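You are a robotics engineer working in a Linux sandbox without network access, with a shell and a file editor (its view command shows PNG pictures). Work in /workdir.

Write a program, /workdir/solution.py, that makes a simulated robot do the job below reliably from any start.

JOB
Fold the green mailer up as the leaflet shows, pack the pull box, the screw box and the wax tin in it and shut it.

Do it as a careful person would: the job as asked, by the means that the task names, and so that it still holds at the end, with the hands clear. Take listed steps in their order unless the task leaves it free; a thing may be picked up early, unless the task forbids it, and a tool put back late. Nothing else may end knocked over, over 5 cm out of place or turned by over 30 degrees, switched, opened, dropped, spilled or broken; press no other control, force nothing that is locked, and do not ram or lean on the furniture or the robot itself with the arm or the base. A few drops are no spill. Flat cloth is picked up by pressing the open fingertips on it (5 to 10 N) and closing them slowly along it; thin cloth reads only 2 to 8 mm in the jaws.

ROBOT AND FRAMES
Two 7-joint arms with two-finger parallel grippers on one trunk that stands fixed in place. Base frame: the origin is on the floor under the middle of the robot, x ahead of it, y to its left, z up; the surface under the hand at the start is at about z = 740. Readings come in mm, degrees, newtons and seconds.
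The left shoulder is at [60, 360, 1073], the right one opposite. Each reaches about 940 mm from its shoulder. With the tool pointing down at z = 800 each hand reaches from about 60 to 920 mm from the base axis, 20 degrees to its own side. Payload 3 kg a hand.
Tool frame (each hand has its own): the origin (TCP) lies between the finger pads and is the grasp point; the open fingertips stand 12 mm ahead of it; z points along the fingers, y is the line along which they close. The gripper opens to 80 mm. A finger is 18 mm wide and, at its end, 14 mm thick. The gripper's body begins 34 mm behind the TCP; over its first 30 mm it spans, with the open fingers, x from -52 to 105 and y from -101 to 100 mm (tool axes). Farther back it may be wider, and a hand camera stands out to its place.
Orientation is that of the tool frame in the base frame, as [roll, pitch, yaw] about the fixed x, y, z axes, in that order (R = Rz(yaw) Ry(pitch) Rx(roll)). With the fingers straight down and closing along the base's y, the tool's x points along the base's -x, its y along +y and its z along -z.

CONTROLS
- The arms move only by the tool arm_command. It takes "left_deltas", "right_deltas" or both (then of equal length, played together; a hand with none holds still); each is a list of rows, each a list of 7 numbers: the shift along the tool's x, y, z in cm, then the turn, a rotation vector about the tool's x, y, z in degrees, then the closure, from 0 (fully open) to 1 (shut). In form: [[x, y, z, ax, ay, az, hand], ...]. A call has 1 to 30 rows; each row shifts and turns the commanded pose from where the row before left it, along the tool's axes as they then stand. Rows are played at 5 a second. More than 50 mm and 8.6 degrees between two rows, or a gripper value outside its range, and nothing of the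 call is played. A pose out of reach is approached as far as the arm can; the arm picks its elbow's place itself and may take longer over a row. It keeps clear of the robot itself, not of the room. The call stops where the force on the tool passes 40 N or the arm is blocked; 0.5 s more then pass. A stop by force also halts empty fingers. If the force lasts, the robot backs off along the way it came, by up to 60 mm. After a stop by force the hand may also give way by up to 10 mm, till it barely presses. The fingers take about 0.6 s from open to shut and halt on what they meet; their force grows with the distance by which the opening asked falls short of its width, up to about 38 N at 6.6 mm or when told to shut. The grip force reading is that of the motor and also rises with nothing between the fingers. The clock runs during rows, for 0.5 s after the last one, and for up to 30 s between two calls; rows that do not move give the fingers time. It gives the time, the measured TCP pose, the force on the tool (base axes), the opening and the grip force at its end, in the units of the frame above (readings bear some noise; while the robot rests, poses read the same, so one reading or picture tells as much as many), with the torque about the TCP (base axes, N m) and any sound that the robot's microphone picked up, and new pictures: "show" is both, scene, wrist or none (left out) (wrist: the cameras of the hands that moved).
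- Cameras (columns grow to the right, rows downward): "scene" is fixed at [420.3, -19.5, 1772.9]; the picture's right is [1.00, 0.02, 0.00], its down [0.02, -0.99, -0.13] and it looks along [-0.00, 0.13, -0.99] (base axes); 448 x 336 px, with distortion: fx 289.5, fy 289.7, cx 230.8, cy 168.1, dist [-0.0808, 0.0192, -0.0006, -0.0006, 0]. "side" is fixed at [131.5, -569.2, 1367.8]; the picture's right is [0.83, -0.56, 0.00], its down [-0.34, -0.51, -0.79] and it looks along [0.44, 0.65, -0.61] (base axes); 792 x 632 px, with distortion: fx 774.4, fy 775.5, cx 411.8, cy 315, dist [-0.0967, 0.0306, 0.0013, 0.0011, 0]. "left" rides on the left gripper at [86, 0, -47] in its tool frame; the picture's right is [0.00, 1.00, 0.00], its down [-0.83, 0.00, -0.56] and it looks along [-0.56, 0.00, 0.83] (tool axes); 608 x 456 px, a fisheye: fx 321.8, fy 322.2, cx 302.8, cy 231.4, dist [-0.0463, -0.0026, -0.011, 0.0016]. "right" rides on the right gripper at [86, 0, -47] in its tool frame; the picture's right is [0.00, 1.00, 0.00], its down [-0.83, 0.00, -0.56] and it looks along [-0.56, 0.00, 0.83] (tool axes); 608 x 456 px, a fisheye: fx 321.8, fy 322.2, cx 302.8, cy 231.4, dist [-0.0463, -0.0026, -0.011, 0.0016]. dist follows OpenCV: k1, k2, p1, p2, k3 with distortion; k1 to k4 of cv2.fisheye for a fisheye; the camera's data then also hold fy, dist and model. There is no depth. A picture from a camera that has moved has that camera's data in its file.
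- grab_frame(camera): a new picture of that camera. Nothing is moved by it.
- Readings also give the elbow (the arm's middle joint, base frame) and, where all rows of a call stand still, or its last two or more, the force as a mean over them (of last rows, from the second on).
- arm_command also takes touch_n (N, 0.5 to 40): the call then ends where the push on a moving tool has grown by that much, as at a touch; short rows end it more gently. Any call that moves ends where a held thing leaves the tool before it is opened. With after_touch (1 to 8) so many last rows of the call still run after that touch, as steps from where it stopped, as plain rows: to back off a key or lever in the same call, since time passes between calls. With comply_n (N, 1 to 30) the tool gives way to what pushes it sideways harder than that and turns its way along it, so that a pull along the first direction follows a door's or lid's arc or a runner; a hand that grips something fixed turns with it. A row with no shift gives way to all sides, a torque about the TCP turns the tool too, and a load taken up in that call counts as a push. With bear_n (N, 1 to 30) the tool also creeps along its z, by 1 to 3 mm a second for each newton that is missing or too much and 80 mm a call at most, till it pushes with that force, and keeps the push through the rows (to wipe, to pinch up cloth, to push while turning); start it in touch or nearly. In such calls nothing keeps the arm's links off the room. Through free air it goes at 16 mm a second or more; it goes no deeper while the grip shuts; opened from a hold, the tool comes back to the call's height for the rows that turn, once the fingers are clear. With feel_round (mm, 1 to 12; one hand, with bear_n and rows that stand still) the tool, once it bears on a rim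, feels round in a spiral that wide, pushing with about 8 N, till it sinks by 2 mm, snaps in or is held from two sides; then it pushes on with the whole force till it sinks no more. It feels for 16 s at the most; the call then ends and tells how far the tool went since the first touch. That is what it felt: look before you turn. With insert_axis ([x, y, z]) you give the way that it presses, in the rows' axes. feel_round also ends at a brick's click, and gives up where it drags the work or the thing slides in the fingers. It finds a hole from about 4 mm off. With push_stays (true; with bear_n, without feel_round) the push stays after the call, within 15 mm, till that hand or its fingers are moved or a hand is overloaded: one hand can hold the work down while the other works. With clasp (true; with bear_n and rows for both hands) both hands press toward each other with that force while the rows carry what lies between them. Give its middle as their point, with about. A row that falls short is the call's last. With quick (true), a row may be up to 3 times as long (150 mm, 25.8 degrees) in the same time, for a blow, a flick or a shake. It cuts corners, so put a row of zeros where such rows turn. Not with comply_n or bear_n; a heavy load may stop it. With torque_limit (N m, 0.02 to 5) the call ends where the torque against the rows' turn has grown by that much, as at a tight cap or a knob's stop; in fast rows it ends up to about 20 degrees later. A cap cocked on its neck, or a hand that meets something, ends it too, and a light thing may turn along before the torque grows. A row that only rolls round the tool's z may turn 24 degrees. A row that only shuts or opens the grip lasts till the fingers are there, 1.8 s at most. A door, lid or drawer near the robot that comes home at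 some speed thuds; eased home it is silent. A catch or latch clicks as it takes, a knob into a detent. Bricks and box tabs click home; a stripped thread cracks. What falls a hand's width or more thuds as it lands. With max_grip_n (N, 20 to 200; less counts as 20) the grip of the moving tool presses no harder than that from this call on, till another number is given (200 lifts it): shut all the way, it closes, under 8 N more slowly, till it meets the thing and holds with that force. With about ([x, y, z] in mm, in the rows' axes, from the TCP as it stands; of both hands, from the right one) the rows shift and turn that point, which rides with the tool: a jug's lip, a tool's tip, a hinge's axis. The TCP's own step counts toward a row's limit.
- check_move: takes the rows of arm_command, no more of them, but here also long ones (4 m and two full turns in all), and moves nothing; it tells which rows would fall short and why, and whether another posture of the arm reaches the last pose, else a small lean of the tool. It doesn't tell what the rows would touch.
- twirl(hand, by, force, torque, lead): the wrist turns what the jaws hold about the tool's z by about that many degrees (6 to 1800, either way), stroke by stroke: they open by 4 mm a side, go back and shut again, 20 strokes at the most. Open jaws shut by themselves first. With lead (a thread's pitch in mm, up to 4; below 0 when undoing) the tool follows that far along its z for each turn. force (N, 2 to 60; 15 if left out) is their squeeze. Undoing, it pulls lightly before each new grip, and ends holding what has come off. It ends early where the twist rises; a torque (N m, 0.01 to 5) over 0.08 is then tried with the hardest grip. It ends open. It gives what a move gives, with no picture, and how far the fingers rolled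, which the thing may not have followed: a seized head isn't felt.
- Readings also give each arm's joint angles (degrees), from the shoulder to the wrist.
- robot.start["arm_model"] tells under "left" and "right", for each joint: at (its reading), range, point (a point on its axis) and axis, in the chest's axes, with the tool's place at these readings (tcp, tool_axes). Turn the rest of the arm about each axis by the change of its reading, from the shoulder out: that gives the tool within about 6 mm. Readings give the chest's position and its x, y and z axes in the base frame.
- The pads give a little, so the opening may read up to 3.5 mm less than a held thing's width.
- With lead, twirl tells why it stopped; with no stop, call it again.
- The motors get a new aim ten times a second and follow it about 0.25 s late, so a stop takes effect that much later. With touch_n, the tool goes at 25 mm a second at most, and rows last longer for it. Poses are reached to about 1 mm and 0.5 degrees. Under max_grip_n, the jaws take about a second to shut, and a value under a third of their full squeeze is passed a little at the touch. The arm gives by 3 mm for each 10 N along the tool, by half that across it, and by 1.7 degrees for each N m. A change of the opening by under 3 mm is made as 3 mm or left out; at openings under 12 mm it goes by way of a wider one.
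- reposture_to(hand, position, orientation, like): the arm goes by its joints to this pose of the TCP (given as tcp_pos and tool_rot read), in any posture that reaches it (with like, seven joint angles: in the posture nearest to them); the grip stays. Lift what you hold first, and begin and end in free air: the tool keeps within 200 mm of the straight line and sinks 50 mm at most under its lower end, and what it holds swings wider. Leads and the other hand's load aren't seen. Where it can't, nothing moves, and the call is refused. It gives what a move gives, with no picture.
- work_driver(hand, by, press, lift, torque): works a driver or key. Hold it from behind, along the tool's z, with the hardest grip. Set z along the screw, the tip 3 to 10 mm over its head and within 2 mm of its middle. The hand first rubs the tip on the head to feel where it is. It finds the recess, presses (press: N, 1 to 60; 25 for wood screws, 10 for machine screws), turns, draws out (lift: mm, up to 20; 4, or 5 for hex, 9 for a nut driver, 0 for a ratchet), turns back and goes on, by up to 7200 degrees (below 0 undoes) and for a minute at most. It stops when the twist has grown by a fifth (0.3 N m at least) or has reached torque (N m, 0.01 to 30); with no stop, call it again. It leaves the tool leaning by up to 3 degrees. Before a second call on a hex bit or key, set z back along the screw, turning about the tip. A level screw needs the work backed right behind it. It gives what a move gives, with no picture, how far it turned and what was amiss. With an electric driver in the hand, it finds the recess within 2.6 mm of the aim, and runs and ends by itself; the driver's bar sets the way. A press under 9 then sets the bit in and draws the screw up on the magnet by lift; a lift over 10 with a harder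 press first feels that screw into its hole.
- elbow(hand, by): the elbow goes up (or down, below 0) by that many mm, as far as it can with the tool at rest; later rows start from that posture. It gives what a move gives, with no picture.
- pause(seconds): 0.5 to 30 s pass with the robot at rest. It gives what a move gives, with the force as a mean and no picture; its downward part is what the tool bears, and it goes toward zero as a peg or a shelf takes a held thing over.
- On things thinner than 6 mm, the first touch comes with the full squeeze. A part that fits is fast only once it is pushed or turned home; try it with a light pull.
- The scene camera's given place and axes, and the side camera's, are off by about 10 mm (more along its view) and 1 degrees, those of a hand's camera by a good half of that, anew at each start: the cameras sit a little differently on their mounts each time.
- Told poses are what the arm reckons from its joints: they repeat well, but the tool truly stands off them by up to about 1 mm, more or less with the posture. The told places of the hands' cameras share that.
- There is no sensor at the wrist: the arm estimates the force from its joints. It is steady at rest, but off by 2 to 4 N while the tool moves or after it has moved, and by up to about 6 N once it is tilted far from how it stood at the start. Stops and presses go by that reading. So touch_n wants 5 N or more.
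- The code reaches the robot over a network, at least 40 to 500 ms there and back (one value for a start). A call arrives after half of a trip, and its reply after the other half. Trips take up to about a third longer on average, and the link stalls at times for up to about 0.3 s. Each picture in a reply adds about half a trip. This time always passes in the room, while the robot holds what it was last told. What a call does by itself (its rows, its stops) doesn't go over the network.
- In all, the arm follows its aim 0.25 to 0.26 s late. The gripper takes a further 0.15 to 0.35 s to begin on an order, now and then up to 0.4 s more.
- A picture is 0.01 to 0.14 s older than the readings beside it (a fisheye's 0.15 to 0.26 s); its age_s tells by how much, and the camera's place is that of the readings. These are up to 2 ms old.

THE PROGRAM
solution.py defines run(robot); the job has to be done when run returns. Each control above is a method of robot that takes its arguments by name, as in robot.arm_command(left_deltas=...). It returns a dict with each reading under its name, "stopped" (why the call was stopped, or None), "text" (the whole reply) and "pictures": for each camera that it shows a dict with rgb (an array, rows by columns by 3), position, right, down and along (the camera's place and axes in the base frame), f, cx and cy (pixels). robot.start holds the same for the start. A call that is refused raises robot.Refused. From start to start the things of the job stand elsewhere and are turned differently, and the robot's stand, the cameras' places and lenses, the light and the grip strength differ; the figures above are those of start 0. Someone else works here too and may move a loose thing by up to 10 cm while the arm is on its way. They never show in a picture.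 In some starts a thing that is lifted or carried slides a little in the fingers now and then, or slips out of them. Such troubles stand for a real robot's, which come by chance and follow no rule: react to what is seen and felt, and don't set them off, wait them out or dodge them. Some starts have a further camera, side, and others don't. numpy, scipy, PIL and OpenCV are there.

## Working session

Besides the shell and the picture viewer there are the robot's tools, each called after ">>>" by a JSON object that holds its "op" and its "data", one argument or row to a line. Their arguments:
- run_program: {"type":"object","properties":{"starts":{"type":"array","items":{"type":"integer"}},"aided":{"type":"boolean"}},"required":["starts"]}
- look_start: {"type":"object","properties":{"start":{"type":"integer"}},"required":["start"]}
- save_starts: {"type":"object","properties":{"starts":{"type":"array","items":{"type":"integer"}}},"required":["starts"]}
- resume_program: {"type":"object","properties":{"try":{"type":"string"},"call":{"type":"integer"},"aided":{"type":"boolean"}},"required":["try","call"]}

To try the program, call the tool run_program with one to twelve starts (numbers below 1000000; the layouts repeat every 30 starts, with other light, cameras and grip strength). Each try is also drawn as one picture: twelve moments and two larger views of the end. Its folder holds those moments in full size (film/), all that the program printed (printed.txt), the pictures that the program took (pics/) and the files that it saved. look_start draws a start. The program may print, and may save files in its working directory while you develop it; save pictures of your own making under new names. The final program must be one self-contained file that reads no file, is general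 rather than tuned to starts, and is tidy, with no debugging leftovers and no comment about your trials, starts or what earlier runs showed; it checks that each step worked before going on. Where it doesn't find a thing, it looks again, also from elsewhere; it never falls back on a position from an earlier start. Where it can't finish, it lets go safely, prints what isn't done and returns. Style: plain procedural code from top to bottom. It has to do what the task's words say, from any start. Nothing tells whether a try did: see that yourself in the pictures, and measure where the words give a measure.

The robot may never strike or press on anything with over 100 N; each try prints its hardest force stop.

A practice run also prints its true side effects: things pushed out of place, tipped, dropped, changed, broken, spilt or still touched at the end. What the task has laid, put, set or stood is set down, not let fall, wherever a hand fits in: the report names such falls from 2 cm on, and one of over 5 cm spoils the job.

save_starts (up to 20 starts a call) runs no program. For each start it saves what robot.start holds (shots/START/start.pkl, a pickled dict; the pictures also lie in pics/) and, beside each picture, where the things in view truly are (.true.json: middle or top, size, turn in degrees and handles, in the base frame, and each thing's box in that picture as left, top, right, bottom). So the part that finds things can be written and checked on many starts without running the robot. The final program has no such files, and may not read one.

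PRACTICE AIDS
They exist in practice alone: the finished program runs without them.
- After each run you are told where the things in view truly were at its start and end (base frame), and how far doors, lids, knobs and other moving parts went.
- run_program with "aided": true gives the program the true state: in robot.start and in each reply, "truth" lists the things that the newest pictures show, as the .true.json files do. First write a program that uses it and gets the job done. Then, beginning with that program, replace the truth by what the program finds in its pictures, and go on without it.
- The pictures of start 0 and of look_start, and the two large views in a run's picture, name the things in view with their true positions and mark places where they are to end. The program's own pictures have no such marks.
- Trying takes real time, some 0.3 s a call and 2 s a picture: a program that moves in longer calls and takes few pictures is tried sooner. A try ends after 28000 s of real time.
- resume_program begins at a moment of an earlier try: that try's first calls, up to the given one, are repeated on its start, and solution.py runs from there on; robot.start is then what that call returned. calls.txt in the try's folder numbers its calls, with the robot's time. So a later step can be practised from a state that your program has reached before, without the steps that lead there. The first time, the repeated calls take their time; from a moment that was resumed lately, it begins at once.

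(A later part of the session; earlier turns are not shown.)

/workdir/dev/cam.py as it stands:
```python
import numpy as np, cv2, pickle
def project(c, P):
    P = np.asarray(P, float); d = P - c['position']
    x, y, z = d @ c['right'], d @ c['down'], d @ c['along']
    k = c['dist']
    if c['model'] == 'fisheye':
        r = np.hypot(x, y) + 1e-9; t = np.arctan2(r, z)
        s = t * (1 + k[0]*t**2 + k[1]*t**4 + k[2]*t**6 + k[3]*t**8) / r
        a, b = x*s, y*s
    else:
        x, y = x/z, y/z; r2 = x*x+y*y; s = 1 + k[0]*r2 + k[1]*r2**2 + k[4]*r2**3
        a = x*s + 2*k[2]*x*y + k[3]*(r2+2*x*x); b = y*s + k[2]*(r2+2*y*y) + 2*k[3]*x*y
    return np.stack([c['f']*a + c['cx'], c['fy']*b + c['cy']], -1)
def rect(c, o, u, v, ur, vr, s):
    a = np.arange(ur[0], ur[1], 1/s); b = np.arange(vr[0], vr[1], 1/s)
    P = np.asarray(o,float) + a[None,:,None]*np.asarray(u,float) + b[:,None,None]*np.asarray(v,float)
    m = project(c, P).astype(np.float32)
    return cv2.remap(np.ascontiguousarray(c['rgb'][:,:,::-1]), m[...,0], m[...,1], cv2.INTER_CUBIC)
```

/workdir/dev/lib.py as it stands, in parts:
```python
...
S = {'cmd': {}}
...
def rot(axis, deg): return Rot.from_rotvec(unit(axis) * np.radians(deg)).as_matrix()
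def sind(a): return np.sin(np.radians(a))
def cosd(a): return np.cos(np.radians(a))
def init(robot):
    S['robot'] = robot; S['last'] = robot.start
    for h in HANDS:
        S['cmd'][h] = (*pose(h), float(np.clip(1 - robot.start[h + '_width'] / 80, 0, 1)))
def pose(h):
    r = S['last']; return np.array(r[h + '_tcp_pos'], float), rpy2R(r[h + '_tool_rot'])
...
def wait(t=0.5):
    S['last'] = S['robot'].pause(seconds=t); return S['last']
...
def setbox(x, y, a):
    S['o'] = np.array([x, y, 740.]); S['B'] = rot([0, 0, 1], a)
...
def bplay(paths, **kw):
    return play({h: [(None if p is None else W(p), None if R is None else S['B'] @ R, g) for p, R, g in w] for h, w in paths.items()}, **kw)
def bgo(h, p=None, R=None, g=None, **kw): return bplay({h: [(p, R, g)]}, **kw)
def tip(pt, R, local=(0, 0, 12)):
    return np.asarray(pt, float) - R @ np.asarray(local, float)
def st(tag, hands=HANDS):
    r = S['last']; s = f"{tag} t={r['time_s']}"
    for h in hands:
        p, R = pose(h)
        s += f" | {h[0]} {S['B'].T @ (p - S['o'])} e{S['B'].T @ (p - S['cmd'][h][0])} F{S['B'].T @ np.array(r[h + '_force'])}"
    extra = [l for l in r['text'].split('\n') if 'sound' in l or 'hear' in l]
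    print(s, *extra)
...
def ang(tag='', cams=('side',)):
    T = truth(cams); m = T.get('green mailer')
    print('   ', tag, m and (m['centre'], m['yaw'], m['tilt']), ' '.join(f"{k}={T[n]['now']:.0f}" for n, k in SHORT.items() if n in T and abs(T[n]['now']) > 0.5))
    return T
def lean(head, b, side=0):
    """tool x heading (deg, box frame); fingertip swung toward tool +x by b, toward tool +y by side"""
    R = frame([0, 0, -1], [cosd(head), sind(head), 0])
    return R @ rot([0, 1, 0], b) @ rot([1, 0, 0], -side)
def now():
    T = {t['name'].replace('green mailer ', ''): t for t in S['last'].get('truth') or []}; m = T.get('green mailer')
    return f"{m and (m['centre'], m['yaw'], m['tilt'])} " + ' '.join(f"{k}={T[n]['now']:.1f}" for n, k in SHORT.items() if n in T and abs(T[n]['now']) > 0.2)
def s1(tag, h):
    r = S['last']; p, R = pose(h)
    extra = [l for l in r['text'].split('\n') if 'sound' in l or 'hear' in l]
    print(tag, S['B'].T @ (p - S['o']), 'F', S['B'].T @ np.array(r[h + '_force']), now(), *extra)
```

>>> {"op": "run_program", "data": {
  "starts": [2],
  "aided": true
}}

```text
start 2: the program ran to its end; ended at 32 s after 23 calls; force stops 0; side effects: mailer back is still touched; picture: runs/008_start2/film.png
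truly, at the start (base frame, mm): green mailer middle [380.0, 88.0, 741.0], turned -95.0 degrees; pull box middle [494.0, 335.0, 753.0], turned -100.0 degrees; green mailer inside top [384.0, 88.0, 743.0], turned -95.0 degrees; screw box middle [386.0, -291.0, 748.0], turned -98.0 degrees; wax tin middle [480.0, -307.0, 749.0], turned -96.0 degrees; green mailer left lid wing middle [560.0, 176.0, 741.0], turned to 0.0 degrees (shut 90.0, open 0.0); green mailer left back ear middle [474.0, 195.0, 741.0], turned to 0.0 degrees (shut 90.0, open 0.0); green mailer left inner wall middle [396.0, 276.0, 741.0], turned to 0.0 degrees (shut 90.0, open 0.0); green mailer left wall top middle [394.0, 244.0, 741.0], turned to 0.0 degrees (shut 90.0, open 0.0); green mailer left outer wall middle [391.0, 211.0, 741.0], turned to -0.0 degrees (shut 90.0, open 0.0); green mailer lid middle [550.0, 73.0, 741.0], turned to -0.0 degrees (shut 90.0, open 0.0); green mailer back wall middle [466.0, 81.0, 741.0], turned to -0.0 degrees (shut 90.0, open 0.0); green mailer tuck flap middle [630.0, 66.0, 741.0], turned to -0.0 degrees (shut 90.0, open 0.0); green mailer left front ear middle [306.0, 210.0, 741.0], turned to -0.0 degrees (shut 90.0, open 0.0); green mailer right lid wing middle [541.0, -30.0, 741.0], turned to 0.0 degrees (shut 90.0, open 0.0); mailer leaflet middle [824.0, 32.0, 873.0], turned -97.0 degrees
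truly, at the end (base frame, mm): green mailer middle [388.0, 87.0, 742.0], turned -95.0 degrees; pull box middle [494.0, 335.0, 753.0], turned -100.0 degrees; green mailer inside top [392.0, 87.0, 743.0], turned -95.0 degrees; screw box middle [386.0, -291.0, 748.0], turned -98.0 degrees; wax tin middle [480.0, -307.0, 749.0], turned -96.0 degrees; green mailer back wall middle [474.0, 80.0, 741.0], turned to 0.2 degrees (shut 90.0, open 0.0); green mailer front wall middle [302.0, 94.0, 742.0], turned to -0.6 degrees (shut 90.0, open 0.0); green mailer lid middle [558.0, 73.0, 742.0], turned to 0.2 degrees (shut 90.0, open 0.0); green mailer right front ear middle [294.0, -21.0, 742.0], turned to -0.0 degrees (shut 90.0, open 0.0); green mailer right back ear middle [463.0, -34.0, 742.0], turned to 0.1 degrees (shut 90.0, open 0.0); green mailer left back ear middle [481.0, 195.0, 742.0], turned to 0.1 degrees (shut 90.0, open 0.0); green mailer right lid wing middle [550.0, -30.0, 742.0], turned to 0.1 degrees (shut 90.0, open 0.0); green mailer left lid wing middle [567.0, 177.0, 742.0], turned to 0.1 degrees (shut 90.0, open 0.0); green mailer right outer wall middle [378.0, -36.0, 742.0], turned to 0.3 degrees (shut 90.0, open 0.0); green mailer left front ear middle [313.0, 208.0, 742.0], turned to -0.0 degrees (shut 90.0, open 0.0); green mailer left outer wall middle [398.0, 210.0, 742.0], turned to 0.3 degrees (shut 90.0, open 0.0)
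truly, parts that move: green mailer left lid wing turns from 90 (shut) to 0 (open) degrees: 0 at the start, 0 to 0.1 on the way, 0.1 at the end; green mailer left back ear turns from 90 (shut) to 0 (open) degrees: 0 at the start, 0 to 0.1 on the way, 0.1 at the end; green mailer left inner wall turns from 90 (shut) to 0 (open) degrees: 0 at the start, 0 to 0 on the way, 0 at the end; green mailer left wall top turns from 90 (shut) to 0 (open) degrees: 0 at the start, 0 to 0 on the way, -0 at the end; green mailer left outer wall turns from 90 (shut) to 0 (open) degrees: -0 at the start, -0 to 0.3 on the way, 0.3 at the end; green mailer lid turns from 90 (shut) to 0 (open) degrees: -0 at the start, -0 to 0.2 on the way, 0.2 at the end; green mailer back wall turns from 90 (shut) to 0 (open) degrees: -0 at the start, -0 to 9.2 on the way, 0.2 at the end; green mailer tuck flap turns from 90 (shut) to 0 (open) degrees: -0 at the start, -0 to -0 on the way, -0 at the end
hold [98.3 -0.1 17.8] F [-5.1  5.5 20.1] ([380.0, 88.0, 742.0], -95.0, 0) 
[[-0. -1.  0.]
 [-1.  0.  0.]
 [ 0.  0. -1.]]
above t=9.8 | l [98.3 -0.1 17.8] e[ 0.6 -0.1  6.6] F[-4.3  4.1 18.7] | r [-86.2 -24.4 214.3] e[-0.4  0.6 -0.1] F[ 1.7 -0.7 -0.2]
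down t=13.3 | l [98.4 -0.1 17.8] e[ 0.7 -0.1  6.6] F[-4.7  4.8 19.9] | r [-85.3 -24.8  15.4] e[0.5 0.2 0.4] F[ 1.  -2.4  2.4]
     ([380.0, 88.0, 742.0], -95.0, 0) 
in t=15.3 | l [100.1  -0.4  18. ] e[ 2.4 -0.4  6.8] F[-0.2  3.1 16.6] | r [-73.5 -25.2  15.3] e[-2.7 -0.2  0.3] F[-5.3  0.1  0.6]
z1.5 [-73.5 -25.3  15.3] F [-5.1  0.1  0.6] ([382.0, 88.0, 742.0], -95.0, 0) 
z2.5 [-73.5 -25.2  15.6] F [-4.4 -0.4 -0.7] ([382.0, 88.0, 742.0], -95.0, 0) 
z3.5 [-73.4 -25.1  17.1] F [-4.7 -0.6 -1.5] ([382.0, 88.0, 742.0], -95.0, 1) BW=0.5
z5 [-73.4 -25.1  18.9] F [-5.2 -1.  -1.3] ([382.0, 88.0, 743.0], -95.0, 1) BW=1.1
z7 [-72.7 -25.   21.2] F [-5.6 -0.9 -1.3] ([383.0, 88.0, 743.0], -95.0, 2) BW=1.9
z10 [-72.7 -25.   23.5] F [-6.  -0.8 -2. ] ([383.0, 88.0, 744.0], -95.0, 3) FW=0.3 BW=2.6
z14 [-72.3 -25.   27.2] F [-5.6 -1.5 -0.3] ([383.0, 88.0, 745.0], -95.0, 4) FW=0.8 BW=3.6
z18 [-71.5 -25.   31.7] F [-8.8  1.2 -0.4] ([383.0, 87.0, 746.0], -95.0, 5) FW=1.5 BW=4.9
a25 [-70.2 -25.3  38.1] F [-10.5  -1.2   1.1] ([384.0, 87.0, 748.0], -95.0, 7) FW=2.8 BW=6.5
a30 [-68.6 -25.2  43.2] F [-13.4  -0.6   1.8] ([385.0, 87.0, 749.0], -95.0, 8) FW=4.1 BW=7.8
a40 [-64.2 -25.7  51.1] F [-18.2  -1.2   1.1] ([387.0, 87.0, 751.0], -95.0, 9) FW=7.9 BW=9.2
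a50 [-49.5 -25.2  59.4] F [-0.6 -1.3  0. ] ([388.0, 87.0, 742.0], -95.0, 0) FW=-0.6 Row=0.3
     ([388.0, 87.0, 742.0], -95.0, 0) FW=-1
off [-84.9 -24.9  59.7] F [0.2 0.9 1.2] ([388.0, 87.0, 742.0], -95.0, 0) FW=-0.6 Low=0.3 Row=0.3
off [-84.9 -24.8  59.5] F [0.1 1.  1.1] ([388.0, 87.0, 742.0], -95.0, 0) FW=-0.6 Low=0.3 Row=0.3
```

```bash
cd /workdir; cat dev/lib.py > solution.py; cat >> solution.py <<'EOF'
def run(robot):
    init(robot); setbox(380, 88, -4.9)
    RL = lean(180, 40)
    bgo('left', tip([35, 55, 120], RL), RL, 0.5)
    bgo('left', tip([35, 55, 15], RL))
    bgo('left', tip([35, 55, 2], RL), step=2); s1('hold', 'left')
    R0 = lean(270, 0)
    A = (0, 20, 12); V = -75
    RR = rot([0, 1, 0], -5) @ R0
    bgo('right', tip([-125, V, 200], RR, A), RR, 0.5); st('above')
    bgo('right', tip([-125, V, 12], RR, A))
    bgo('right', tip([-125, V, 0.9], RR, A), step=3); st('down'); ang()
    bgo('right', tip([-110, V, 0.9], RR, A), step=3); st('in')
    for a in (3, 6, 10, 15, 20, 30, 40, 50):
        bgo('right', tip([-52 - 58 * cosd(a), V, 1 + 55 * sind(a)], RR, A), step=3); s1(f'a{a}', 'right')
    ang()
    bgo('right', tip([-125, V, 45], RR, A), step=5); s1('off', 'right'); wait(3); s1('off', 'right')
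    RR = rot([0, 1, 0], -15) @ R0
    for amax in (70, 90, 110, 130, 150):
        bgo('right', tip([-135, V, 45], RR, A), RR); bgo('right', tip([-135, V, 10], RR, A))
        way = [(tip([-56.5 - 48 * cosd(a) - 1.5 * sind(a), V, 1.5 + 48 * sind(a) - 1.5 * cosd(a)], RR, A), RR, None) for a in range(10, amax + 1, 10)]
        bplay({'right': way}, step=10); s1(f'fold {amax}', 'right')
        bplay({'right': way[::-1][:8]}, step=10); s1('  back', 'right'); wait(4); s1('  later', 'right')
    ang(); st('end')
EOF
```

```text
(no output)
```

>>> {"op": "run_program", "data": {
  "starts": [2],
  "aided": true
}}

```text
start 2: the program ran to its end; ended at 93 s after 45 calls; force stops 0; side effects: mailer is still touched; picture: runs/009_start2/film.png
truly, at the start (base frame, mm): green mailer middle [380.0, 88.0, 741.0], turned -95.0 degrees; pull box middle [494.0, 335.0, 753.0], turned -100.0 degrees; green mailer inside top [384.0, 88.0, 743.0], turned -95.0 degrees; screw box middle [386.0, -291.0, 748.0], turned -98.0 degrees; wax tin middle [480.0, -307.0, 749.0], turned -96.0 degrees; green mailer left lid wing middle [560.0, 176.0, 741.0], turned to 0.0 degrees (shut 90.0, open 0.0); green mailer left back ear middle [474.0, 195.0, 741.0], turned to 0.0 degrees (shut 90.0, open 0.0); green mailer left inner wall middle [396.0, 276.0, 741.0], turned to 0.0 degrees (shut 90.0, open 0.0); green mailer left wall top middle [394.0, 244.0, 741.0], turned to 0.0 degrees (shut 90.0, open 0.0); green mailer left outer wall middle [391.0, 211.0, 741.0], turned to -0.0 degrees (shut 90.0, open 0.0); green mailer lid middle [550.0, 73.0, 741.0], turned to -0.0 degrees (shut 90.0, open 0.0); green mailer back wall middle [466.0, 81.0, 741.0], turned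 to -0.0 degrees (shut 90.0, open 0.0); green mailer tuck flap middle [630.0, 66.0, 741.0], turned to -0.0 degrees (shut 90.0, open 0.0); green mailer left front ear middle [306.0, 210.0, 741.0], turned to -0.0 degrees (shut 90.0, open 0.0); green mailer right lid wing middle [541.0, -30.0, 741.0], turned to 0.0 degrees (shut 90.0, open 0.0); mailer leaflet middle [824.0, 32.0, 873.0], turned -97.0 degrees
truly, at the end (base frame, mm): green mailer middle [383.0, 87.0, 741.0], turned -94.0 degrees; pull box middle [494.0, 335.0, 753.0], turned -100.0 degrees; green mailer inside top [387.0, 86.0, 743.0], turned -94.0 degrees; screw box middle [386.0, -291.0, 748.0], turned -98.0 degrees; wax tin middle [480.0, -307.0, 749.0], turned -96.0 degrees; green mailer back wall middle [469.0, 81.0, 741.0], turned to 0.0 degrees (shut 90.0, open 0.0); green mailer left back ear middle [475.0, 196.0, 742.0], turned to 0.0 degrees (shut 90.0, open 0.0); green mailer left outer wall middle [391.0, 209.0, 742.0], turned to 0.0 degrees (shut 90.0, open 0.0); green mailer right front ear middle [291.0, -22.0, 742.0], turned to -0.0 degrees (shut 90.0, open 0.0); green mailer right outer wall middle [375.0, -36.0, 742.0], turned to 0.0 degrees (shut 90.0, open 0.0); green mailer front wall middle [298.0, 92.0, 742.0], turned to 0.9 degrees (shut 90.0, open 0.0); green mailer left wall top middle [393.0, 242.0, 742.0], turned to -0.0 degrees (shut 90.0, open 0.0); green mailer right wall top middle [373.0, -69.0, 742.0], turned to -0.0 degrees (shut 90.0, open 0.0); green mailer left lid wing middle [561.0, 179.0, 741.0], turned to 0.0 degrees (shut 90.0, open 0.0); green mailer lid middle [553.0, 75.0, 742.0], turned to -0.0 degrees (shut 90.0, open 0.0); green mailer left inner wall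 middle [396.0, 274.0, 742.0], turned to -0.0 degrees (shut 90.0, open 0.0)
truly, parts that move: green mailer left lid wing turns from 90 (shut) to 0 (open) degrees: 0 at the start, 0 to 0 on the way, 0 at the end; green mailer left back ear turns from 90 (shut) to 0 (open) degrees: 0 at the start, 0 to 0 on the way, 0 at the end; green mailer left inner wall turns from 90 (shut) to 0 (open) degrees: 0 at the start, 0 to 0 on the way, -0 at the end; green mailer left wall top turns from 90 (shut) to 0 (open) degrees: 0 at the start, 0 to 0 on the way, -0 at the end; green mailer left outer wall turns from 90 (shut) to 0 (open) degrees: -0 at the start, -0 to -0 on the way, 0 at the end; green mailer lid turns from 90 (shut) to 0 (open) degrees: -0 at the start, -0 to -0 on the way, -0 at the end; green mailer back wall turns from 90 (shut) to 0 (open) degrees: -0 at the start, -0 to -0 on the way, 0 at the end; green mailer tuck flap turns from 90 (shut) to 0 (open) degrees: -0 at the start, -0 to -0 on the way, -0 at the end
80.0, 88.0, 741.0], -95.0, 0) 
in t=15.4 | l [44.3 54.5 17.8] e[ 1.6 -0.5  6.6] F[-2.1  3.8 19.6] | r [-91.7 -74.9  14.8] e[-0.6  0.1  0.2] F[-2.4  0.9  3.3]
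a3 [-91.4 -75.   16.4] F [-2.   0.9 -1.1] ([383.0, 87.0, 741.0], -94.0, 0) FW=0.9
a6 [-89.6 -75.3  20.2] F [ 2.2  2.2 -0.9] ([383.0, 87.0, 741.0], -94.0, 0) FW=0.9
a10 [-89.7 -74.9  24.2] F [ 0.6  0.7 -0.7] ([383.0, 87.0, 741.0], -94.0, 0) FW=0.9
a15 [-88.6 -75.   28.9] F [-0.1  0.1 -3.1] ([383.0, 87.0, 741.0], -94.0, 0) FW=0.9
a20 [-86.5 -74.4  33.3] F [ 1.5 -0.3 -2.3] ([383.0, 87.0, 741.0], -94.0, 0) FW=0.9
a30 [-82.3 -74.6  41.7] F [ 2.  -0.9 -0.5] ([383.0, 87.0, 741.0], -94.0, 0) FW=0.9
a40 [-76.6 -74.7  50.1] F [ 1.  -0.5 -1.7] ([383.0, 87.0, 741.0], -94.0, 0) FW=0.9
a50 [-69.6 -74.3  56.6] F [-0.1 -0.8 -0.5] ([383.0, 87.0, 741.0], -94.0, 0) FW=0.9
     ([383.0, 87.0, 741.0], -94.0, 0) FW=1
off [-105.1  -74.6   58.2] F [ 0.2  0.5 -0.5] ([383.0, 87.0, 741.0], -94.0, 0) FW=0.9
off [-105.1  -74.7   58.1] F [ 0.   0.6 -0.4] ([383.0, 87.0, 741.0], -94.0, 0) FW=0.9
fold 70 [-56.9 -74.8  62.7] F [ 0.4  0.7 -1.1] ([383.0, 87.0, 741.0], -94.0, 0) FW=0.9
  back [-86.3 -74.6  24.8] F [0.5 2.3 1.3] ([383.0, 87.0, 741.0], -94.0, 0) FW=0.9
  later [-86.5 -74.8  24.8] F [0.5 2.2 1.2] ([383.0, 87.0, 741.0], -94.0, 0) FW=0.9
fold 90 [-40.6 -74.5  66.3] F [-0.3  0.7  0.7] ([383.0, 87.0, 741.0], -94.0, 0) FW=0.9
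  back [-84.7 -75.2  33.4] F [-0.3  0.3  0. ] ([383.0, 87.0, 741.0], -94.0, 0) FW=0.9
  later [-84.7 -75.3  33.5] F [-0.1  0.3  0. ] ([383.0, 87.0, 741.0], -94.0, 0) FW=0.9
fold 110 [-23.5 -74.9  63.8] F [ 0.7  0.2 -0.4] ([383.0, 87.0, 741.0], -94.0, 0) FW=0.9
  back [-76.1 -74.6  47.9] F [ 1.   0.1 -1.4] ([383.0, 87.0, 741.0], -94.0, 0) FW=0.9
  later [-76.4 -74.6  48. ] F [ 0.8 -0.1 -1.3] ([383.0, 87.0, 741.0], -94.0, 0) FW=0.9
fold 130 [ -8.8 -75.   56.4] F [ 1.7  0.8 -1.3] ([383.0, 87.0, 741.0], -94.0, 0) FW=0.9
  back [-64.  -74.7  59.2] F [ 0.1  0.8 -0.5] ([383.0, 87.0, 741.0], -94.0, 0) FW=0.9
  later [-64.  -74.7  59.1] F [ 0.2  0.8 -0.5] ([383.0, 87.0, 741.0], -94.0, 0) FW=0.9
fold 150 [  2.2 -75.1  44.2] F [ 0.7  0.5 -1.5] ([383.0, 87.0, 741.0], -94.0, 0) FW=0.9
  back [-48.5 -74.9  65.6] F [ 1.7  1.7 -0.7] ([383.0, 87.0, 741.0], -94.0, 0) FW=0.9
  later [-48.3 -74.8  65.6] F [ 1.8  1.8 -0.8] ([383.0, 87.0, 741.0], -94.0, 0) FW=0.9
     ([383.0, 87.0, 741.0], -94.0, 0) FW=1
end t=92.9 | l [44.8 54.3 17.8] e[ 2.1 -0.7  6.6] F[-0.8  3.4 19. ] | r [-48.3 -74.8  65.6] e[1.8 0.2 0.3] F[ 1.8  1.8 -0.8]
```

```bash
cd /workdir; cat dev/lib.py > solution.py; cat >> solution.py <<'EOF'
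def run(robot):
    init(robot); setbox(380, 88, -4.9)
    RL = lean(180, 40)
    bgo('left', tip([35, 35, 120], RL), RL, 0.0)
    bgo('left', tip([35, 35, 15], RL))
    bgo('left', tip([35, 35, 1], RL), step=2); s1('hold', 'left')
    R0 = lean(270, 0)
    A = (0, 40, 12); V = -60
    RR = rot([0, 1, 0], -2.7) @ R0
    bgo('right', tip([-125, V, 200], RR, A), RR, 0.0); st('above')
    bgo('right', tip([-125, V, 12], RR, A))
    bgo('right', tip([-125, V, 0.3], RR, A), step=3); st('down'); ang()
    bgo('right', tip([-106, V, 0.3], RR, A), step=3); st('in')
    for a in (2, 4, 6, 10, 15, 20, 30):
        bgo('right', tip([-48 - 58 * cosd(a), V, .3 + 58 * sind(a)], RR, A), step=3); s1(f'a{a}', 'right')
    ang()
    if 'FW=0' in now() or 'FW=1.' in now(): return
    bgo('right', tip([-125, V, 25], RR, A), step=5); s1('off', 'right'); wait(3); s1('off', 'right')
    A = (0, 20, 12); V = -75
    RR = rot([0, 1, 0], -15) @ R0
    for amax in (50, 70, 90, 110, 130, 150):
        bgo('right', tip([-135, V, 45], RR, A), RR, 0.5); bgo('right', tip([-135, V, 7], RR, A), step=10)
        way = [(tip([-56.5 - 48 * cosd(a) - 1.5 * sind(a), V, 1.5 + 48 * sind(a) - 1.5 * cosd(a)], RR, A), RR, None) for a in range(10, amax + 1, 10)]
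        bplay({'right': way}, step=10); s1(f'fold {amax}', 'right')
        bplay({'right': way[::-1][:9]}, step=10); s1('  back', 'right'); wait(4); s1('  later', 'right')
        if 'FW=0' in now() or 'FW=1.' in now(): return
    ang(); st('end')
EOF
```

```text
(no output)
```

>>> {"op": "run_program", "data": {
  "starts": [2],
  "aided": true
}}

```text
start 2: the program ran to its end; ended at 106 s after 49 calls; force stops 0; side effects: mailer is still touched; picture: runs/010_start2/film.png
truly, at the start (base frame, mm): green mailer middle [380.0, 88.0, 741.0], turned -95.0 degrees; pull box middle [494.0, 335.0, 753.0], turned -100.0 degrees; green mailer inside top [384.0, 88.0, 743.0], turned -95.0 degrees; screw box middle [386.0, -291.0, 748.0], turned -98.0 degrees; wax tin middle [480.0, -307.0, 749.0], turned -96.0 degrees; green mailer left lid wing middle [560.0, 176.0, 741.0], turned to 0.0 degrees (shut 90.0, open 0.0); green mailer left back ear middle [474.0, 195.0, 741.0], turned to 0.0 degrees (shut 90.0, open 0.0); green mailer left inner wall middle [396.0, 276.0, 741.0], turned to 0.0 degrees (shut 90.0, open 0.0); green mailer left wall top middle [394.0, 244.0, 741.0], turned to 0.0 degrees (shut 90.0, open 0.0); green mailer left outer wall middle [391.0, 211.0, 741.0], turned to -0.0 degrees (shut 90.0, open 0.0); green mailer lid middle [550.0, 73.0, 741.0], turned to -0.0 degrees (shut 90.0, open 0.0); green mailer back wall middle [466.0, 81.0, 741.0], turned to -0.0 degrees (shut 90.0, open 0.0); green mailer tuck flap middle [630.0, 66.0, 741.0], turned to -0.0 degrees (shut 90.0, open 0.0); green mailer left front ear middle [306.0, 210.0, 741.0], turned to -0.0 degrees (shut 90.0, open 0.0); green mailer right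 lid wing middle [541.0, -30.0, 741.0], turned to 0.0 degrees (shut 90.0, open 0.0); mailer leaflet middle [824.0, 32.0, 873.0], turned -97.0 degrees
truly, at the end (base frame, mm): green mailer middle [385.0, 87.0, 741.0], turned -94.0 degrees; pull box middle [494.0, 335.0, 753.0], turned -100.0 degrees; green mailer inside top [389.0, 87.0, 743.0], turned -94.0 degrees; screw box middle [386.0, -291.0, 748.0], turned -98.0 degrees; wax tin middle [480.0, -307.0, 749.0], turned -96.0 degrees; green mailer back wall middle [471.0, 81.0, 741.0], turned to 0.0 degrees (shut 90.0, open 0.0); green mailer right front ear middle [293.0, -21.0, 743.0], turned to -0.0 degrees (shut 90.0, open 0.0); green mailer left back ear middle [477.0, 196.0, 742.0], turned to 0.1 degrees (shut 90.0, open 0.0); green mailer front wall middle [300.0, 93.0, 743.0], turned to 2.5 degrees (shut 90.0, open 0.0); green mailer left outer wall middle [394.0, 210.0, 742.0], turned to 0.4 degrees (shut 90.0, open 0.0); green mailer right outer wall middle [377.0, -35.0, 742.0], turned to 0.2 degrees (shut 90.0, open 0.0); green mailer right wall top middle [374.0, -68.0, 742.0], turned to -0.0 degrees (shut 90.0, open 0.0); green mailer left wall top middle [396.0, 243.0, 742.0], turned to -0.0 degrees (shut 90.0, open 0.0); green mailer lid middle [555.0, 76.0, 742.0], turned to 0.1 degrees (shut 90.0, open 0.0); green mailer right inner wall middle [372.0, -100.0, 742.0], turned to -0.0 degrees (shut 90.0, open 0.0); green mailer left lid wing middle [563.0, 179.0, 742.0], turned to -0.0 degrees (shut 90.0, open 0.0)
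truly, parts that move: green mailer left lid wing turns from 90 (shut) to 0 (open) degrees: 0 at the start, 0 to 0 on the way, -0 at the end; green mailer left back ear turns from 90 (shut) to 0 (open) degrees: 0 at the start, 0 to 0.1 on the way, 0.1 at the end; green mailer left inner wall turns from 90 (shut) to 0 (open) degrees: 0 at the start, 0 to 0 on the way, -0 at the end; green mailer left wall top turns from 90 (shut) to 0 (open) degrees: 0 at the start, 0 to 0 on the way, -0 at the end; green mailer left outer wall turns from 90 (shut) to 0 (open) degrees: -0 at the start, -0 to 0.5 on the way, 0.4 at the end; green mailer lid turns from 90 (shut) to 0 (open) degrees: -0 at the start, -0 to 0.1 on the way, 0.1 at the end; green mailer back wall turns from 90 (shut) to 0 (open) degrees: -0 at the start, -0 to 1.8 on the way, 0 at the end; green mailer tuck flap turns from 90 (shut) to 0 (open) degrees: -0 at the start, -0 to -0 on the way, -0 at the end
 27.9] F [-8.8 -3.5 -2.7] ([385.0, 87.0, 742.0], -94.0, 1) FW=10.4 BW=0.8
a20 [-67.  -61.   33.3] F [-8.5 -4.9 -1. ] ([385.0, 87.0, 743.0], -94.0, 2) FW=12.6 BW=1.8 Low=0.3
a30 [-57.4 -59.2  43.4] F [ 0.7 -0.4 -1.1] ([386.0, 87.0, 741.0], -94.0, 0) FW=2.4 Low=0.5 Row=0.3
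     ([386.0, 87.0, 741.0], -94.0, 0) FW=2
off [-85.3 -59.   39.1] F [ 2.1  0.8 -0.1] ([386.0, 87.0, 741.0], -94.0, 0) FW=2.4 Low=0.5 Row=0.3
off [-85.3 -59.1  39.1] F [ 2.1  0.8 -0.2] ([386.0, 87.0, 741.0], -94.0, 0) FW=2.4 Low=0.5 Row=0.3
fold 50 [-71.8 -74.9  54.3] F [1.  0.6 0.1] ([386.0, 87.0, 741.0], -94.0, 0) FW=2.4 Low=0.5 Row=0.3
  back [-86.9 -74.8  25.1] F [ 0.8  1.5 -0.8] ([386.0, 87.0, 741.0], -94.0, 0) FW=2.4 Low=0.5 Row=0.3
  later [-87.1 -74.8  25.1] F [ 1.   1.6 -0.7] ([386.0, 87.0, 741.0], -94.0, 0) FW=2.4 Low=0.5 Row=0.3
fold 70 [-57.7 -74.7  63.2] F [ 0.3 -0.5 -1.5] ([386.0, 87.0, 741.0], -94.0, 0) FW=2.4 Low=0.5 Row=0.3
  back [-87.5 -74.4  25. ] F [-0.4  1.6 -0.1] ([386.0, 87.0, 741.0], -94.0, 0) FW=2.4 Low=0.5 Row=0.3
  later [-87.2 -74.6  25.2] F [-0.4  1.5 -0.2] ([386.0, 87.0, 741.0], -94.0, 0) FW=2.4 Low=0.5 Row=0.3
fold 90 [-41.2 -74.7  66.4] F [ 1.3  1.6 -0.2] ([385.0, 87.0, 741.0], -94.0, 0) FW=2.4 Low=0.5 Row=0.3
  back [-87.2 -74.7  24.9] F [0.3 0.3 0.8] ([385.0, 87.0, 741.0], -94.0, 0) FW=2.4 Low=0.5 Row=0.3
  later [-87.2 -74.7  25. ] F [0.2 0.3 0.8] ([385.0, 87.0, 741.0], -94.0, 0) FW=2.4 Low=0.5 Row=0.3
fold 110 [-24.  -74.7  63.6] F [1.  0.7 0.6] ([385.0, 87.0, 741.0], -94.0, 0) FW=2.4 Low=0.5 Row=0.3
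  back [-81.9 -74.6  40.6] F [ 1.2  0.6 -1.1] ([385.0, 87.0, 741.0], -94.0, 0) FW=2.4 Low=0.5 Row=0.3
  later [-81.9 -74.5  40.4] F [ 0.7  0.1 -0.3] ([385.0, 87.0, 741.0], -94.0, 0) FW=2.4 Low=0.5 Row=0.3
fold 130 [ -9.7 -74.5  55.7] F [ 0.2  0.  -0.1] ([385.0, 87.0, 741.0], -94.0, 0) FW=2.4 Low=0.5 Row=0.3
  back [-71.4 -74.3  53.7] F [ 1.6 -0.7 -1.1] ([385.0, 87.0, 741.0], -94.0, 0) FW=2.4 Low=0.5 Row=0.3
  later [-71.4 -74.4  53.6] F [ 1.5 -0.7 -1. ] ([385.0, 87.0, 741.0], -94.0, 0) FW=2.4 Low=0.5 Row=0.3
fold 150 [  1.6 -74.5  43. ] F [ 1.8  0.8 -2.5] ([385.0, 87.0, 741.0], -94.0, 0) FW=2.5 Low=0.4
  back [-57.7 -74.1  62.1] F [ 1.5 -2.1  0.7] ([385.0, 87.0, 741.0], -94.0, 0) FW=2.5 Low=0.4
  later [-57.1 -74.7  62.5] F [ 1.4 -1.4  0.3] ([385.0, 87.0, 741.0], -94.0, 0) FW=2.5 Low=0.4
     ([385.0, 87.0, 741.0], -94.0, 0) FW=2
end t=105.4 | l [46.9 34.2 18. ] e[ 4.2 -0.8  7.8] F[ 0.8  2.3 22.3] | r [-57.1 -74.7  62.5] e[ 1.   0.3 -0.4] F[ 1.4 -1.4  0.3]
```

```bash
cd /workdir; head -13 runs/010_start2/printed.txt | cut -c1-170; ls runs/010_start2/pics | grep side.png | tr '\n' ' '; cat > dev/crop.py <<'EOF'
import sys, cv2, numpy as np, glob, json
sys.path.insert(0,'/workdir/dev')
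from cam import project
# usage: crop.py run x y [cam] [nums...]
run=glob.glob(f'/workdir/runs/{int(sys.argv[1]):03d}_*')[0]
P=np.array([float(sys.argv[2]),float(sys.argv[3]),780]); cam=sys.argv[4]
fs=sorted(glob.glob(f'{run}/pics/*_{cam}.png'))
sel=sys.argv[5] if len(sys.argv)>5 else '1:'
fs=eval(f'fs[{sel}]') if ':' in sel else [fs[int(i)] for i in sel.split(',')]
ims=[]
for f in fs:
    im=cv2.imread(f); c=json.load(open(f[:-3]+'json'))
    c={k:(np.array(v) if isinstance(v,list) else v) for k,v in c.items()}
    if cam in('side','scene'):
        x,y=project(c,P); r=c['f']*200/np.linalg.norm(P-c['position'])
        s=200/r; M=np.array([[s,0,200-s*x],[0,s,180-s*y]]); im=cv2.warpAffine(im,M,(400,340),flags=cv2.INTER_CUBIC)
    else: im=cv2.resize(im,(400,300),interpolation=cv2.INTER_AREA)
    im=np.clip(255*(im/255.)**0.75,0,255).astype(np.uint8)
    cv2.putText(im,f.split('/')[-1][:3],(3,15),0,.5,(0,255,255)); ims.append(im)
n=min(len(ims),3 if len(ims)!=4 else 2)
while len(ims)%n: ims.append(ims[0]*0)
cv2.imwrite('/workdir/view/c.png',np.vstack([np.hstack(ims[i:i+n]) for i in range(0,len(ims),n)]))
EOF
python3 dev/crop.py 10 340 60 side 1:3
```

```text
hold [43.2 34.6 17.7] F [-6.2  4.6 25.3] ([380.0, 88.0, 741.0], -95.0, 0) 
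above t=10.0 | l [43.3 34.6 17.7] e[ 0.6 -0.4  7.5] F[-5.5  4.  24.5] | r [-85.9 -58.8 214.3] e[-0.3  1.2  0.4] F[ 1.2 -0.1 -0.7]
down t=13.5 | l [43.4 34.5 17.7] e[ 0.7 -0.5  7.5] F[-5.8  4.1 25.2] | r [-85.  -59.5  14.6] e[0.6 0.5 0.4] F[ 2.3 -0.9  0.8]
     ([380.0, 88.0, 741.0], -95.0, 0) 
in t=15.8 | l [46.3 34.4 18.1] e[ 3.6 -0.6  7.9] F[-0.3  3.8 21.3] | r [-70.6 -60.4  14.7] e[-4.  -0.4  0.5] F[-7.3 -2.7  0.3]
a2 [-69.7 -61.1  15.8] F [-5.4 -4.3 -1.6] ([384.0, 87.0, 741.0], -94.0, 0) FW=0.8
a4 [-69.7 -60.9  17.4] F [-5.7 -4.5 -2.8] ([384.0, 87.0, 741.0], -94.0, 0) FW=2.4
a6 [-69.6 -61.   19.1] F [-6.4 -4.  -2.6] ([385.0, 87.0, 741.0], -94.0, 0) FW=4.0
a10 [-69.1 -60.9  23.1] F [-9.3 -3.7 -2.3] ([385.0, 87.0, 742.0], -94.0, 0) FW=8.0
a15 [-68.4 -60.7  27.9] F [-8.8 -3.5 -2.7] ([385.0, 87.0, 742.0], -94.0, 1) FW=10.4 BW=0.8
a20 [-67.  -61.   33.3] F [-8.5 -4.9 -1. ] ([385.0, 87.0, 743.0], -94.0, 2) FW=12.6 BW=1.8 Low=0.3
a30 [-57.4 -59.2  43.4] F [ 0.7 -0.4 -1.1] ([386.0, 87.0, 741.0], -94.0, 0) FW=2.4 Low=0.5 Row=0.3
     ([386.0, 87.0, 741.0], -94.0, 0) FW=2
000_side.png 009_side.png 020_side.png 066_side.png 
```

View /workdir/view/c.png

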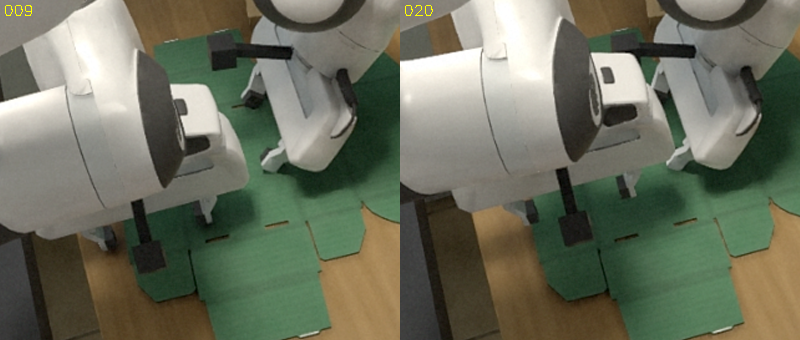

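```bash
cd /workdir; cat >> dev/lib.py <<'EOF'
def s2(tag, h):
    r = S['last']; p, R = pose(h)
    extra = [l for l in r['text'].split('\n') if 'sound' in l or 'hear' in l]
    print(tag, 'e', S['B'].T @ (p - S['cmd'][h][0]), 'F', S['B'].T @ np.array(r[h + '_force']), 'w', r[h + '_width'], r[h + '_grip_force'], now(), *extra)
EOF
cat dev/lib.py > solution.py; cat >> solution.py <<'EOF'
def run(robot):
    init(robot); setbox(380, 88, -4.9)
    R0 = lean(270, 0); V = -35
    def at(t, w, depth):
        R = rot([0, 1, 0], t) @ R0
        return tip([-119 + 74 + 14 - (74 - w) / 2, V, 3 - depth], R, (0, -w / 2 - 14, 12)), R, 1 - w / 80
    p, R, g = at(-1.0, 74, -150); bgo('right', p, R, g)
    bgo('right', *at(-1.0, 74, -10))
    bgo('right', *at(-1.0, 74, 1), step=2); s2('touch', 'right')
    bgo('right', *at(-1.0, 74, 7), step=2); s2('press', 'right'); ang()
    bgo('right', *at(-1.0, 66, 7), step=2); wait(); s2('close', 'right')
    bgo('right', *at(-1.0, 62, 7), step=2); wait(); s2('close', 'right')
    for t, w in ((2, 62), (5, 62), (8, 62), (11, 62), (14, 58), (17, 58), (20, 58), (24, 54), (28, 54)):
        bgo('right', *at(t, w, 7), astep=2); s2(f't{t}', 'right')
    ang()
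    bgo('right', *at(28, 80, 0), step=2); wait(); s2('open', 'right')
    bgo('right', *at(28, 80, -60)); wait(3); s2('open', 'right')
EOF
```

```text
(no output)
```

>>> {"op": "run_program", "data": {
  "starts": [2],
  "aided": true
}}

```text
start 2: the program ran to its end; ended at 31 s after 23 calls; force stops 1, the hardest at 40 N; side effects: none; picture: runs/011_start2/film.png
truly, at the start (base frame, mm): green mailer middle [380.0, 88.0, 741.0], turned -95.0 degrees; pull box middle [494.0, 335.0, 753.0], turned -100.0 degrees; green mailer inside top [384.0, 88.0, 743.0], turned -95.0 degrees; screw box middle [386.0, -291.0, 748.0], turned -98.0 degrees; wax tin middle [480.0, -307.0, 749.0], turned -96.0 degrees; green mailer left lid wing middle [560.0, 176.0, 741.0], turned to 0.0 degrees (shut 90.0, open 0.0); green mailer left back ear middle [474.0, 195.0, 741.0], turned to 0.0 degrees (shut 90.0, open 0.0); green mailer left inner wall middle [396.0, 276.0, 741.0], turned to 0.0 degrees (shut 90.0, open 0.0); green mailer left wall top middle [394.0, 244.0, 741.0], turned to 0.0 degrees (shut 90.0, open 0.0); green mailer left outer wall middle [391.0, 211.0, 741.0], turned to -0.0 degrees (shut 90.0, open 0.0); green mailer lid middle [550.0, 73.0, 741.0], turned to -0.0 degrees (shut 90.0, open 0.0); green mailer back wall middle [466.0, 81.0, 741.0], turned to -0.0 degrees (shut 90.0, open 0.0); green mailer tuck flap middle [630.0, 66.0, 741.0], turned to -0.0 degrees (shut 90.0, open 0.0); green mailer left front ear middle [306.0, 210.0, 741.0], turned to -0.0 degrees (shut 90.0, open 0.0); green mailer right lid wing middle [541.0, -30.0, 741.0], turned to 0.0 degrees (shut 90.0, open 0.0); mailer leaflet middle [824.0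, 32.0, 873.0], turned -97.0 degrees
truly, at the end (base frame, mm): green mailer middle [385.0, 90.0, 742.0], turned -95.0 degrees; pull box middle [494.0, 335.0, 753.0], turned -100.0 degrees; green mailer inside top [389.0, 89.0, 743.0], turned -95.0 degrees; screw box middle [386.0, -291.0, 748.0], turned -98.0 degrees; wax tin middle [480.0, -307.0, 749.0], turned -96.0 degrees; green mailer front wall middle [300.0, 97.0, 742.0], turned to 0.6 degrees (shut 90.0, open 0.0); green mailer right front ear middle [291.0, -18.0, 742.0], turned to 0.3 degrees (shut 90.0, open 0.0); green mailer right outer wall middle [375.0, -33.0, 742.0], turned to 0.1 degrees (shut 90.0, open 0.0); green mailer right wall top middle [372.0, -66.0, 742.0], turned to 0.0 degrees (shut 90.0, open 0.0); green mailer left front ear middle [311.0, 211.0, 742.0], turned to 0.0 degrees (shut 90.0, open 0.0); green mailer back wall middle [471.0, 82.0, 742.0], turned to 0.0 degrees (shut 90.0, open 0.0); green mailer right inner wall middle [369.0, -98.0, 742.0], turned to 0.0 degrees (shut 90.0, open 0.0); green mailer right back ear middle [460.0, -32.0, 742.0], turned to 0.0 degrees (shut 90.0, open 0.0); green mailer left outer wall middle [396.0, 212.0, 742.0], turned to 0.3 degrees (shut 90.0, open 0.0); green mailer left wall top middle [399.0, 245.0, 742.0], turned to -0.0 degrees (shut 90.0, open 0.0); green mailer left back ear middle [480.0, 197.0, 742.0], turned to 0.4 degrees (shut 90.0, open 0.0)
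truly, parts that move: green mailer left lid wing turns from 90 (shut) to 0 (open) degrees: 0 at the start, 0 to 0 on the way, 0 at the end; green mailer left back ear turns from 90 (shut) to 0 (open) degrees: 0 at the start, 0 to 0.4 on the way, 0.4 at the end; green mailer left inner wall turns from 90 (shut) to 0 (open) degrees: 0 at the start, 0 to 0 on the way, 0 at the end; green mailer left wall top turns from 90 (shut) to 0 (open) degrees: 0 at the start, 0 to 0 on the way, -0 at the end; green mailer left outer wall turns from 90 (shut) to 0 (open) degrees: -0 at the start, -0 to 0.4 on the way, 0.3 at the end; green mailer lid turns from 90 (shut) to 0 (open) degrees: -0 at the start, -0 to -0 on the way, -0 at the end; green mailer back wall turns from 90 (shut) to 0 (open) degrees: -0 at the start, -0 to -0 on the way, 0 at the end; green mailer tuck flap turns from 90 (shut) to 0 (open) degrees: -0 at the start, -0 to -0 on the way, -0 at the end
touch e [-0.   0.1  1.5] F [1.2 0.3 2.1] w 74.1 0.1 ([380.0, 88.0, 741.0], -95.0, 0) 
press e [-0.1  0.1  6.4] F [-1.4 -1.5 14.1] w 73.6 0.0 ([380.0, 88.0, 741.0], -95.0, 0) 
     ([380.0, 88.0, 741.0], -95.0, 0) 
close e [0.8 0.3 6.7] F [ 0.2 -1.6 15.4] w 65.8 1.1 ([381.0, 89.0, 741.0], -95.0, 0) 
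close e [0.7 0.5 6.7] F [ 0.6 -0.4 13.4] w 64.8 9.8 ([381.0, 89.0, 741.0], -95.0, 0) 
t2 e [0.5 0.7 6.1] F [-0.3  0.9 12.2] w 64.4 7.7 ([381.0, 89.0, 741.0], -95.0, 0) FW=3.4
t5 e [0.3 0.6 5.7] F [-0.1  0.2 10.9] w 64.3 7.5 ([381.0, 89.0, 741.0], -95.0, 0) FW=6.9
t8 e [0.4 0.7 5. ] F [0.2 2.4 9.5] w 64.0 7.3 ([381.0, 89.0, 741.0], -95.0, 0) FW=9.9
t11 e [0.4 0.5 5. ] F [-0.5 -0.1  9.8] w 63.7 6.4 ([381.0, 89.0, 741.0], -95.0, 0) FW=13.4
t14 e [-0.2  0.1  5.1] F [-2.2 -1.4 10.5] w 56.8 0.0 ([380.0, 89.0, 741.0], -95.0, 0) FW=0.3
t17 e [0.3 0.1 5.1] F [-1.1 -3.2 13.8] w 56.7 0.1 ([380.0, 89.0, 741.0], -95.0, 0) FW=0.3
t20 e [0.1 0.  5.4] F [ 1.3 -2.1 13.5] w 56.8 0.1 ([380.0, 89.0, 741.0], -95.0, 0) FW=0.3
t24 e [1.2 0.4 5.2] F [ 1.1 -1.5 13.3] w 52.9 0.0 ([380.0, 89.0, 741.0], -95.0, 0) FW=0.3
t28 e [1.3 0.3 5.1] F [ 0.8 -3.1 14.6] w 52.6 0.1 ([380.0, 89.0, 741.0], -95.0, 0) FW=0.3
     ([380.0, 89.0, 741.0], -95.0, 0) 
  stopped: stopped in row 2 (right hand): the force on the tool passed its limit at 40 N (the readings are from after the stop); the commanded pose is now the measured one
open e [ 1.9 -0.9 -3.6] F [ 1.5 -0.6  5. ] w 54.7 0.1 ([386.0, 90.0, 741.0], -95.0, 0) FW=0.6 Lbe=0.4 Low=0.3 Rfe=0.3
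open e [ 2.5 -1.4 -4.9] F [ 1.   0.8 -0.3] w 79.7 0.0 ([385.0, 90.0, 742.0], -95.0, 0) FW=0.6 Lbe=0.4 Low=0.3 Rfe=0.3
```

```bash
cd /workdir; cat dev/lib.py > solution.py; cat >> solution.py <<'EOF'
def run(robot):
    init(robot); setbox(380, 88, -4.9)
    R0 = lean(270, 0); V = -35
    def at(t, w, depth, wc=None):
        R = rot([0, 1, 0], t) @ R0
        return tip([-114.5 + 71 + 14 + max(0, w - 71) / 2, V, 3 - depth], R, (0, -w / 2 - 14, 12)), R, 1 - (wc or w) / 80
    p, R, g = at(-0.5, 78, -150); bgo('right', p, R, g)
    bgo('right', *at(-0.5, 78, -10))
    bgo('right', *at(-0.5, 78, 12), step=2); s2('press', 'right'); ang()
    bgo('right', *at(-0.5, 71, 12, 65), step=2); wait(); s2('close', 'right')
    for t, w, wc in ((4, 70, 65), (8, 70, 65), (12, 69, 65), (16, 69, 65), (20, 68, 61.5), (24, 67, 61.5), (28, 65, 58), (32, 63, 58)):
        bgo('right', *at(t, w, 13, wc), astep=2); s2(f't{t}', 'right')
    ang()
    if S['last']['right_grip_force'] > 2:
        for t, w, wc in ((28, 65, 61), (24, 67, 64), (20, 68, 67), (16, 69, 70), (12, 69, 74)):
            bgo('right', *at(t, w, 13, wc), astep=2); s2(f't{t}', 'right')
    bgo('right', *at(10, 70, -60, 74), step=4); wait(3); s2('open', 'right')
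EOF
```

```text
(no output)
```

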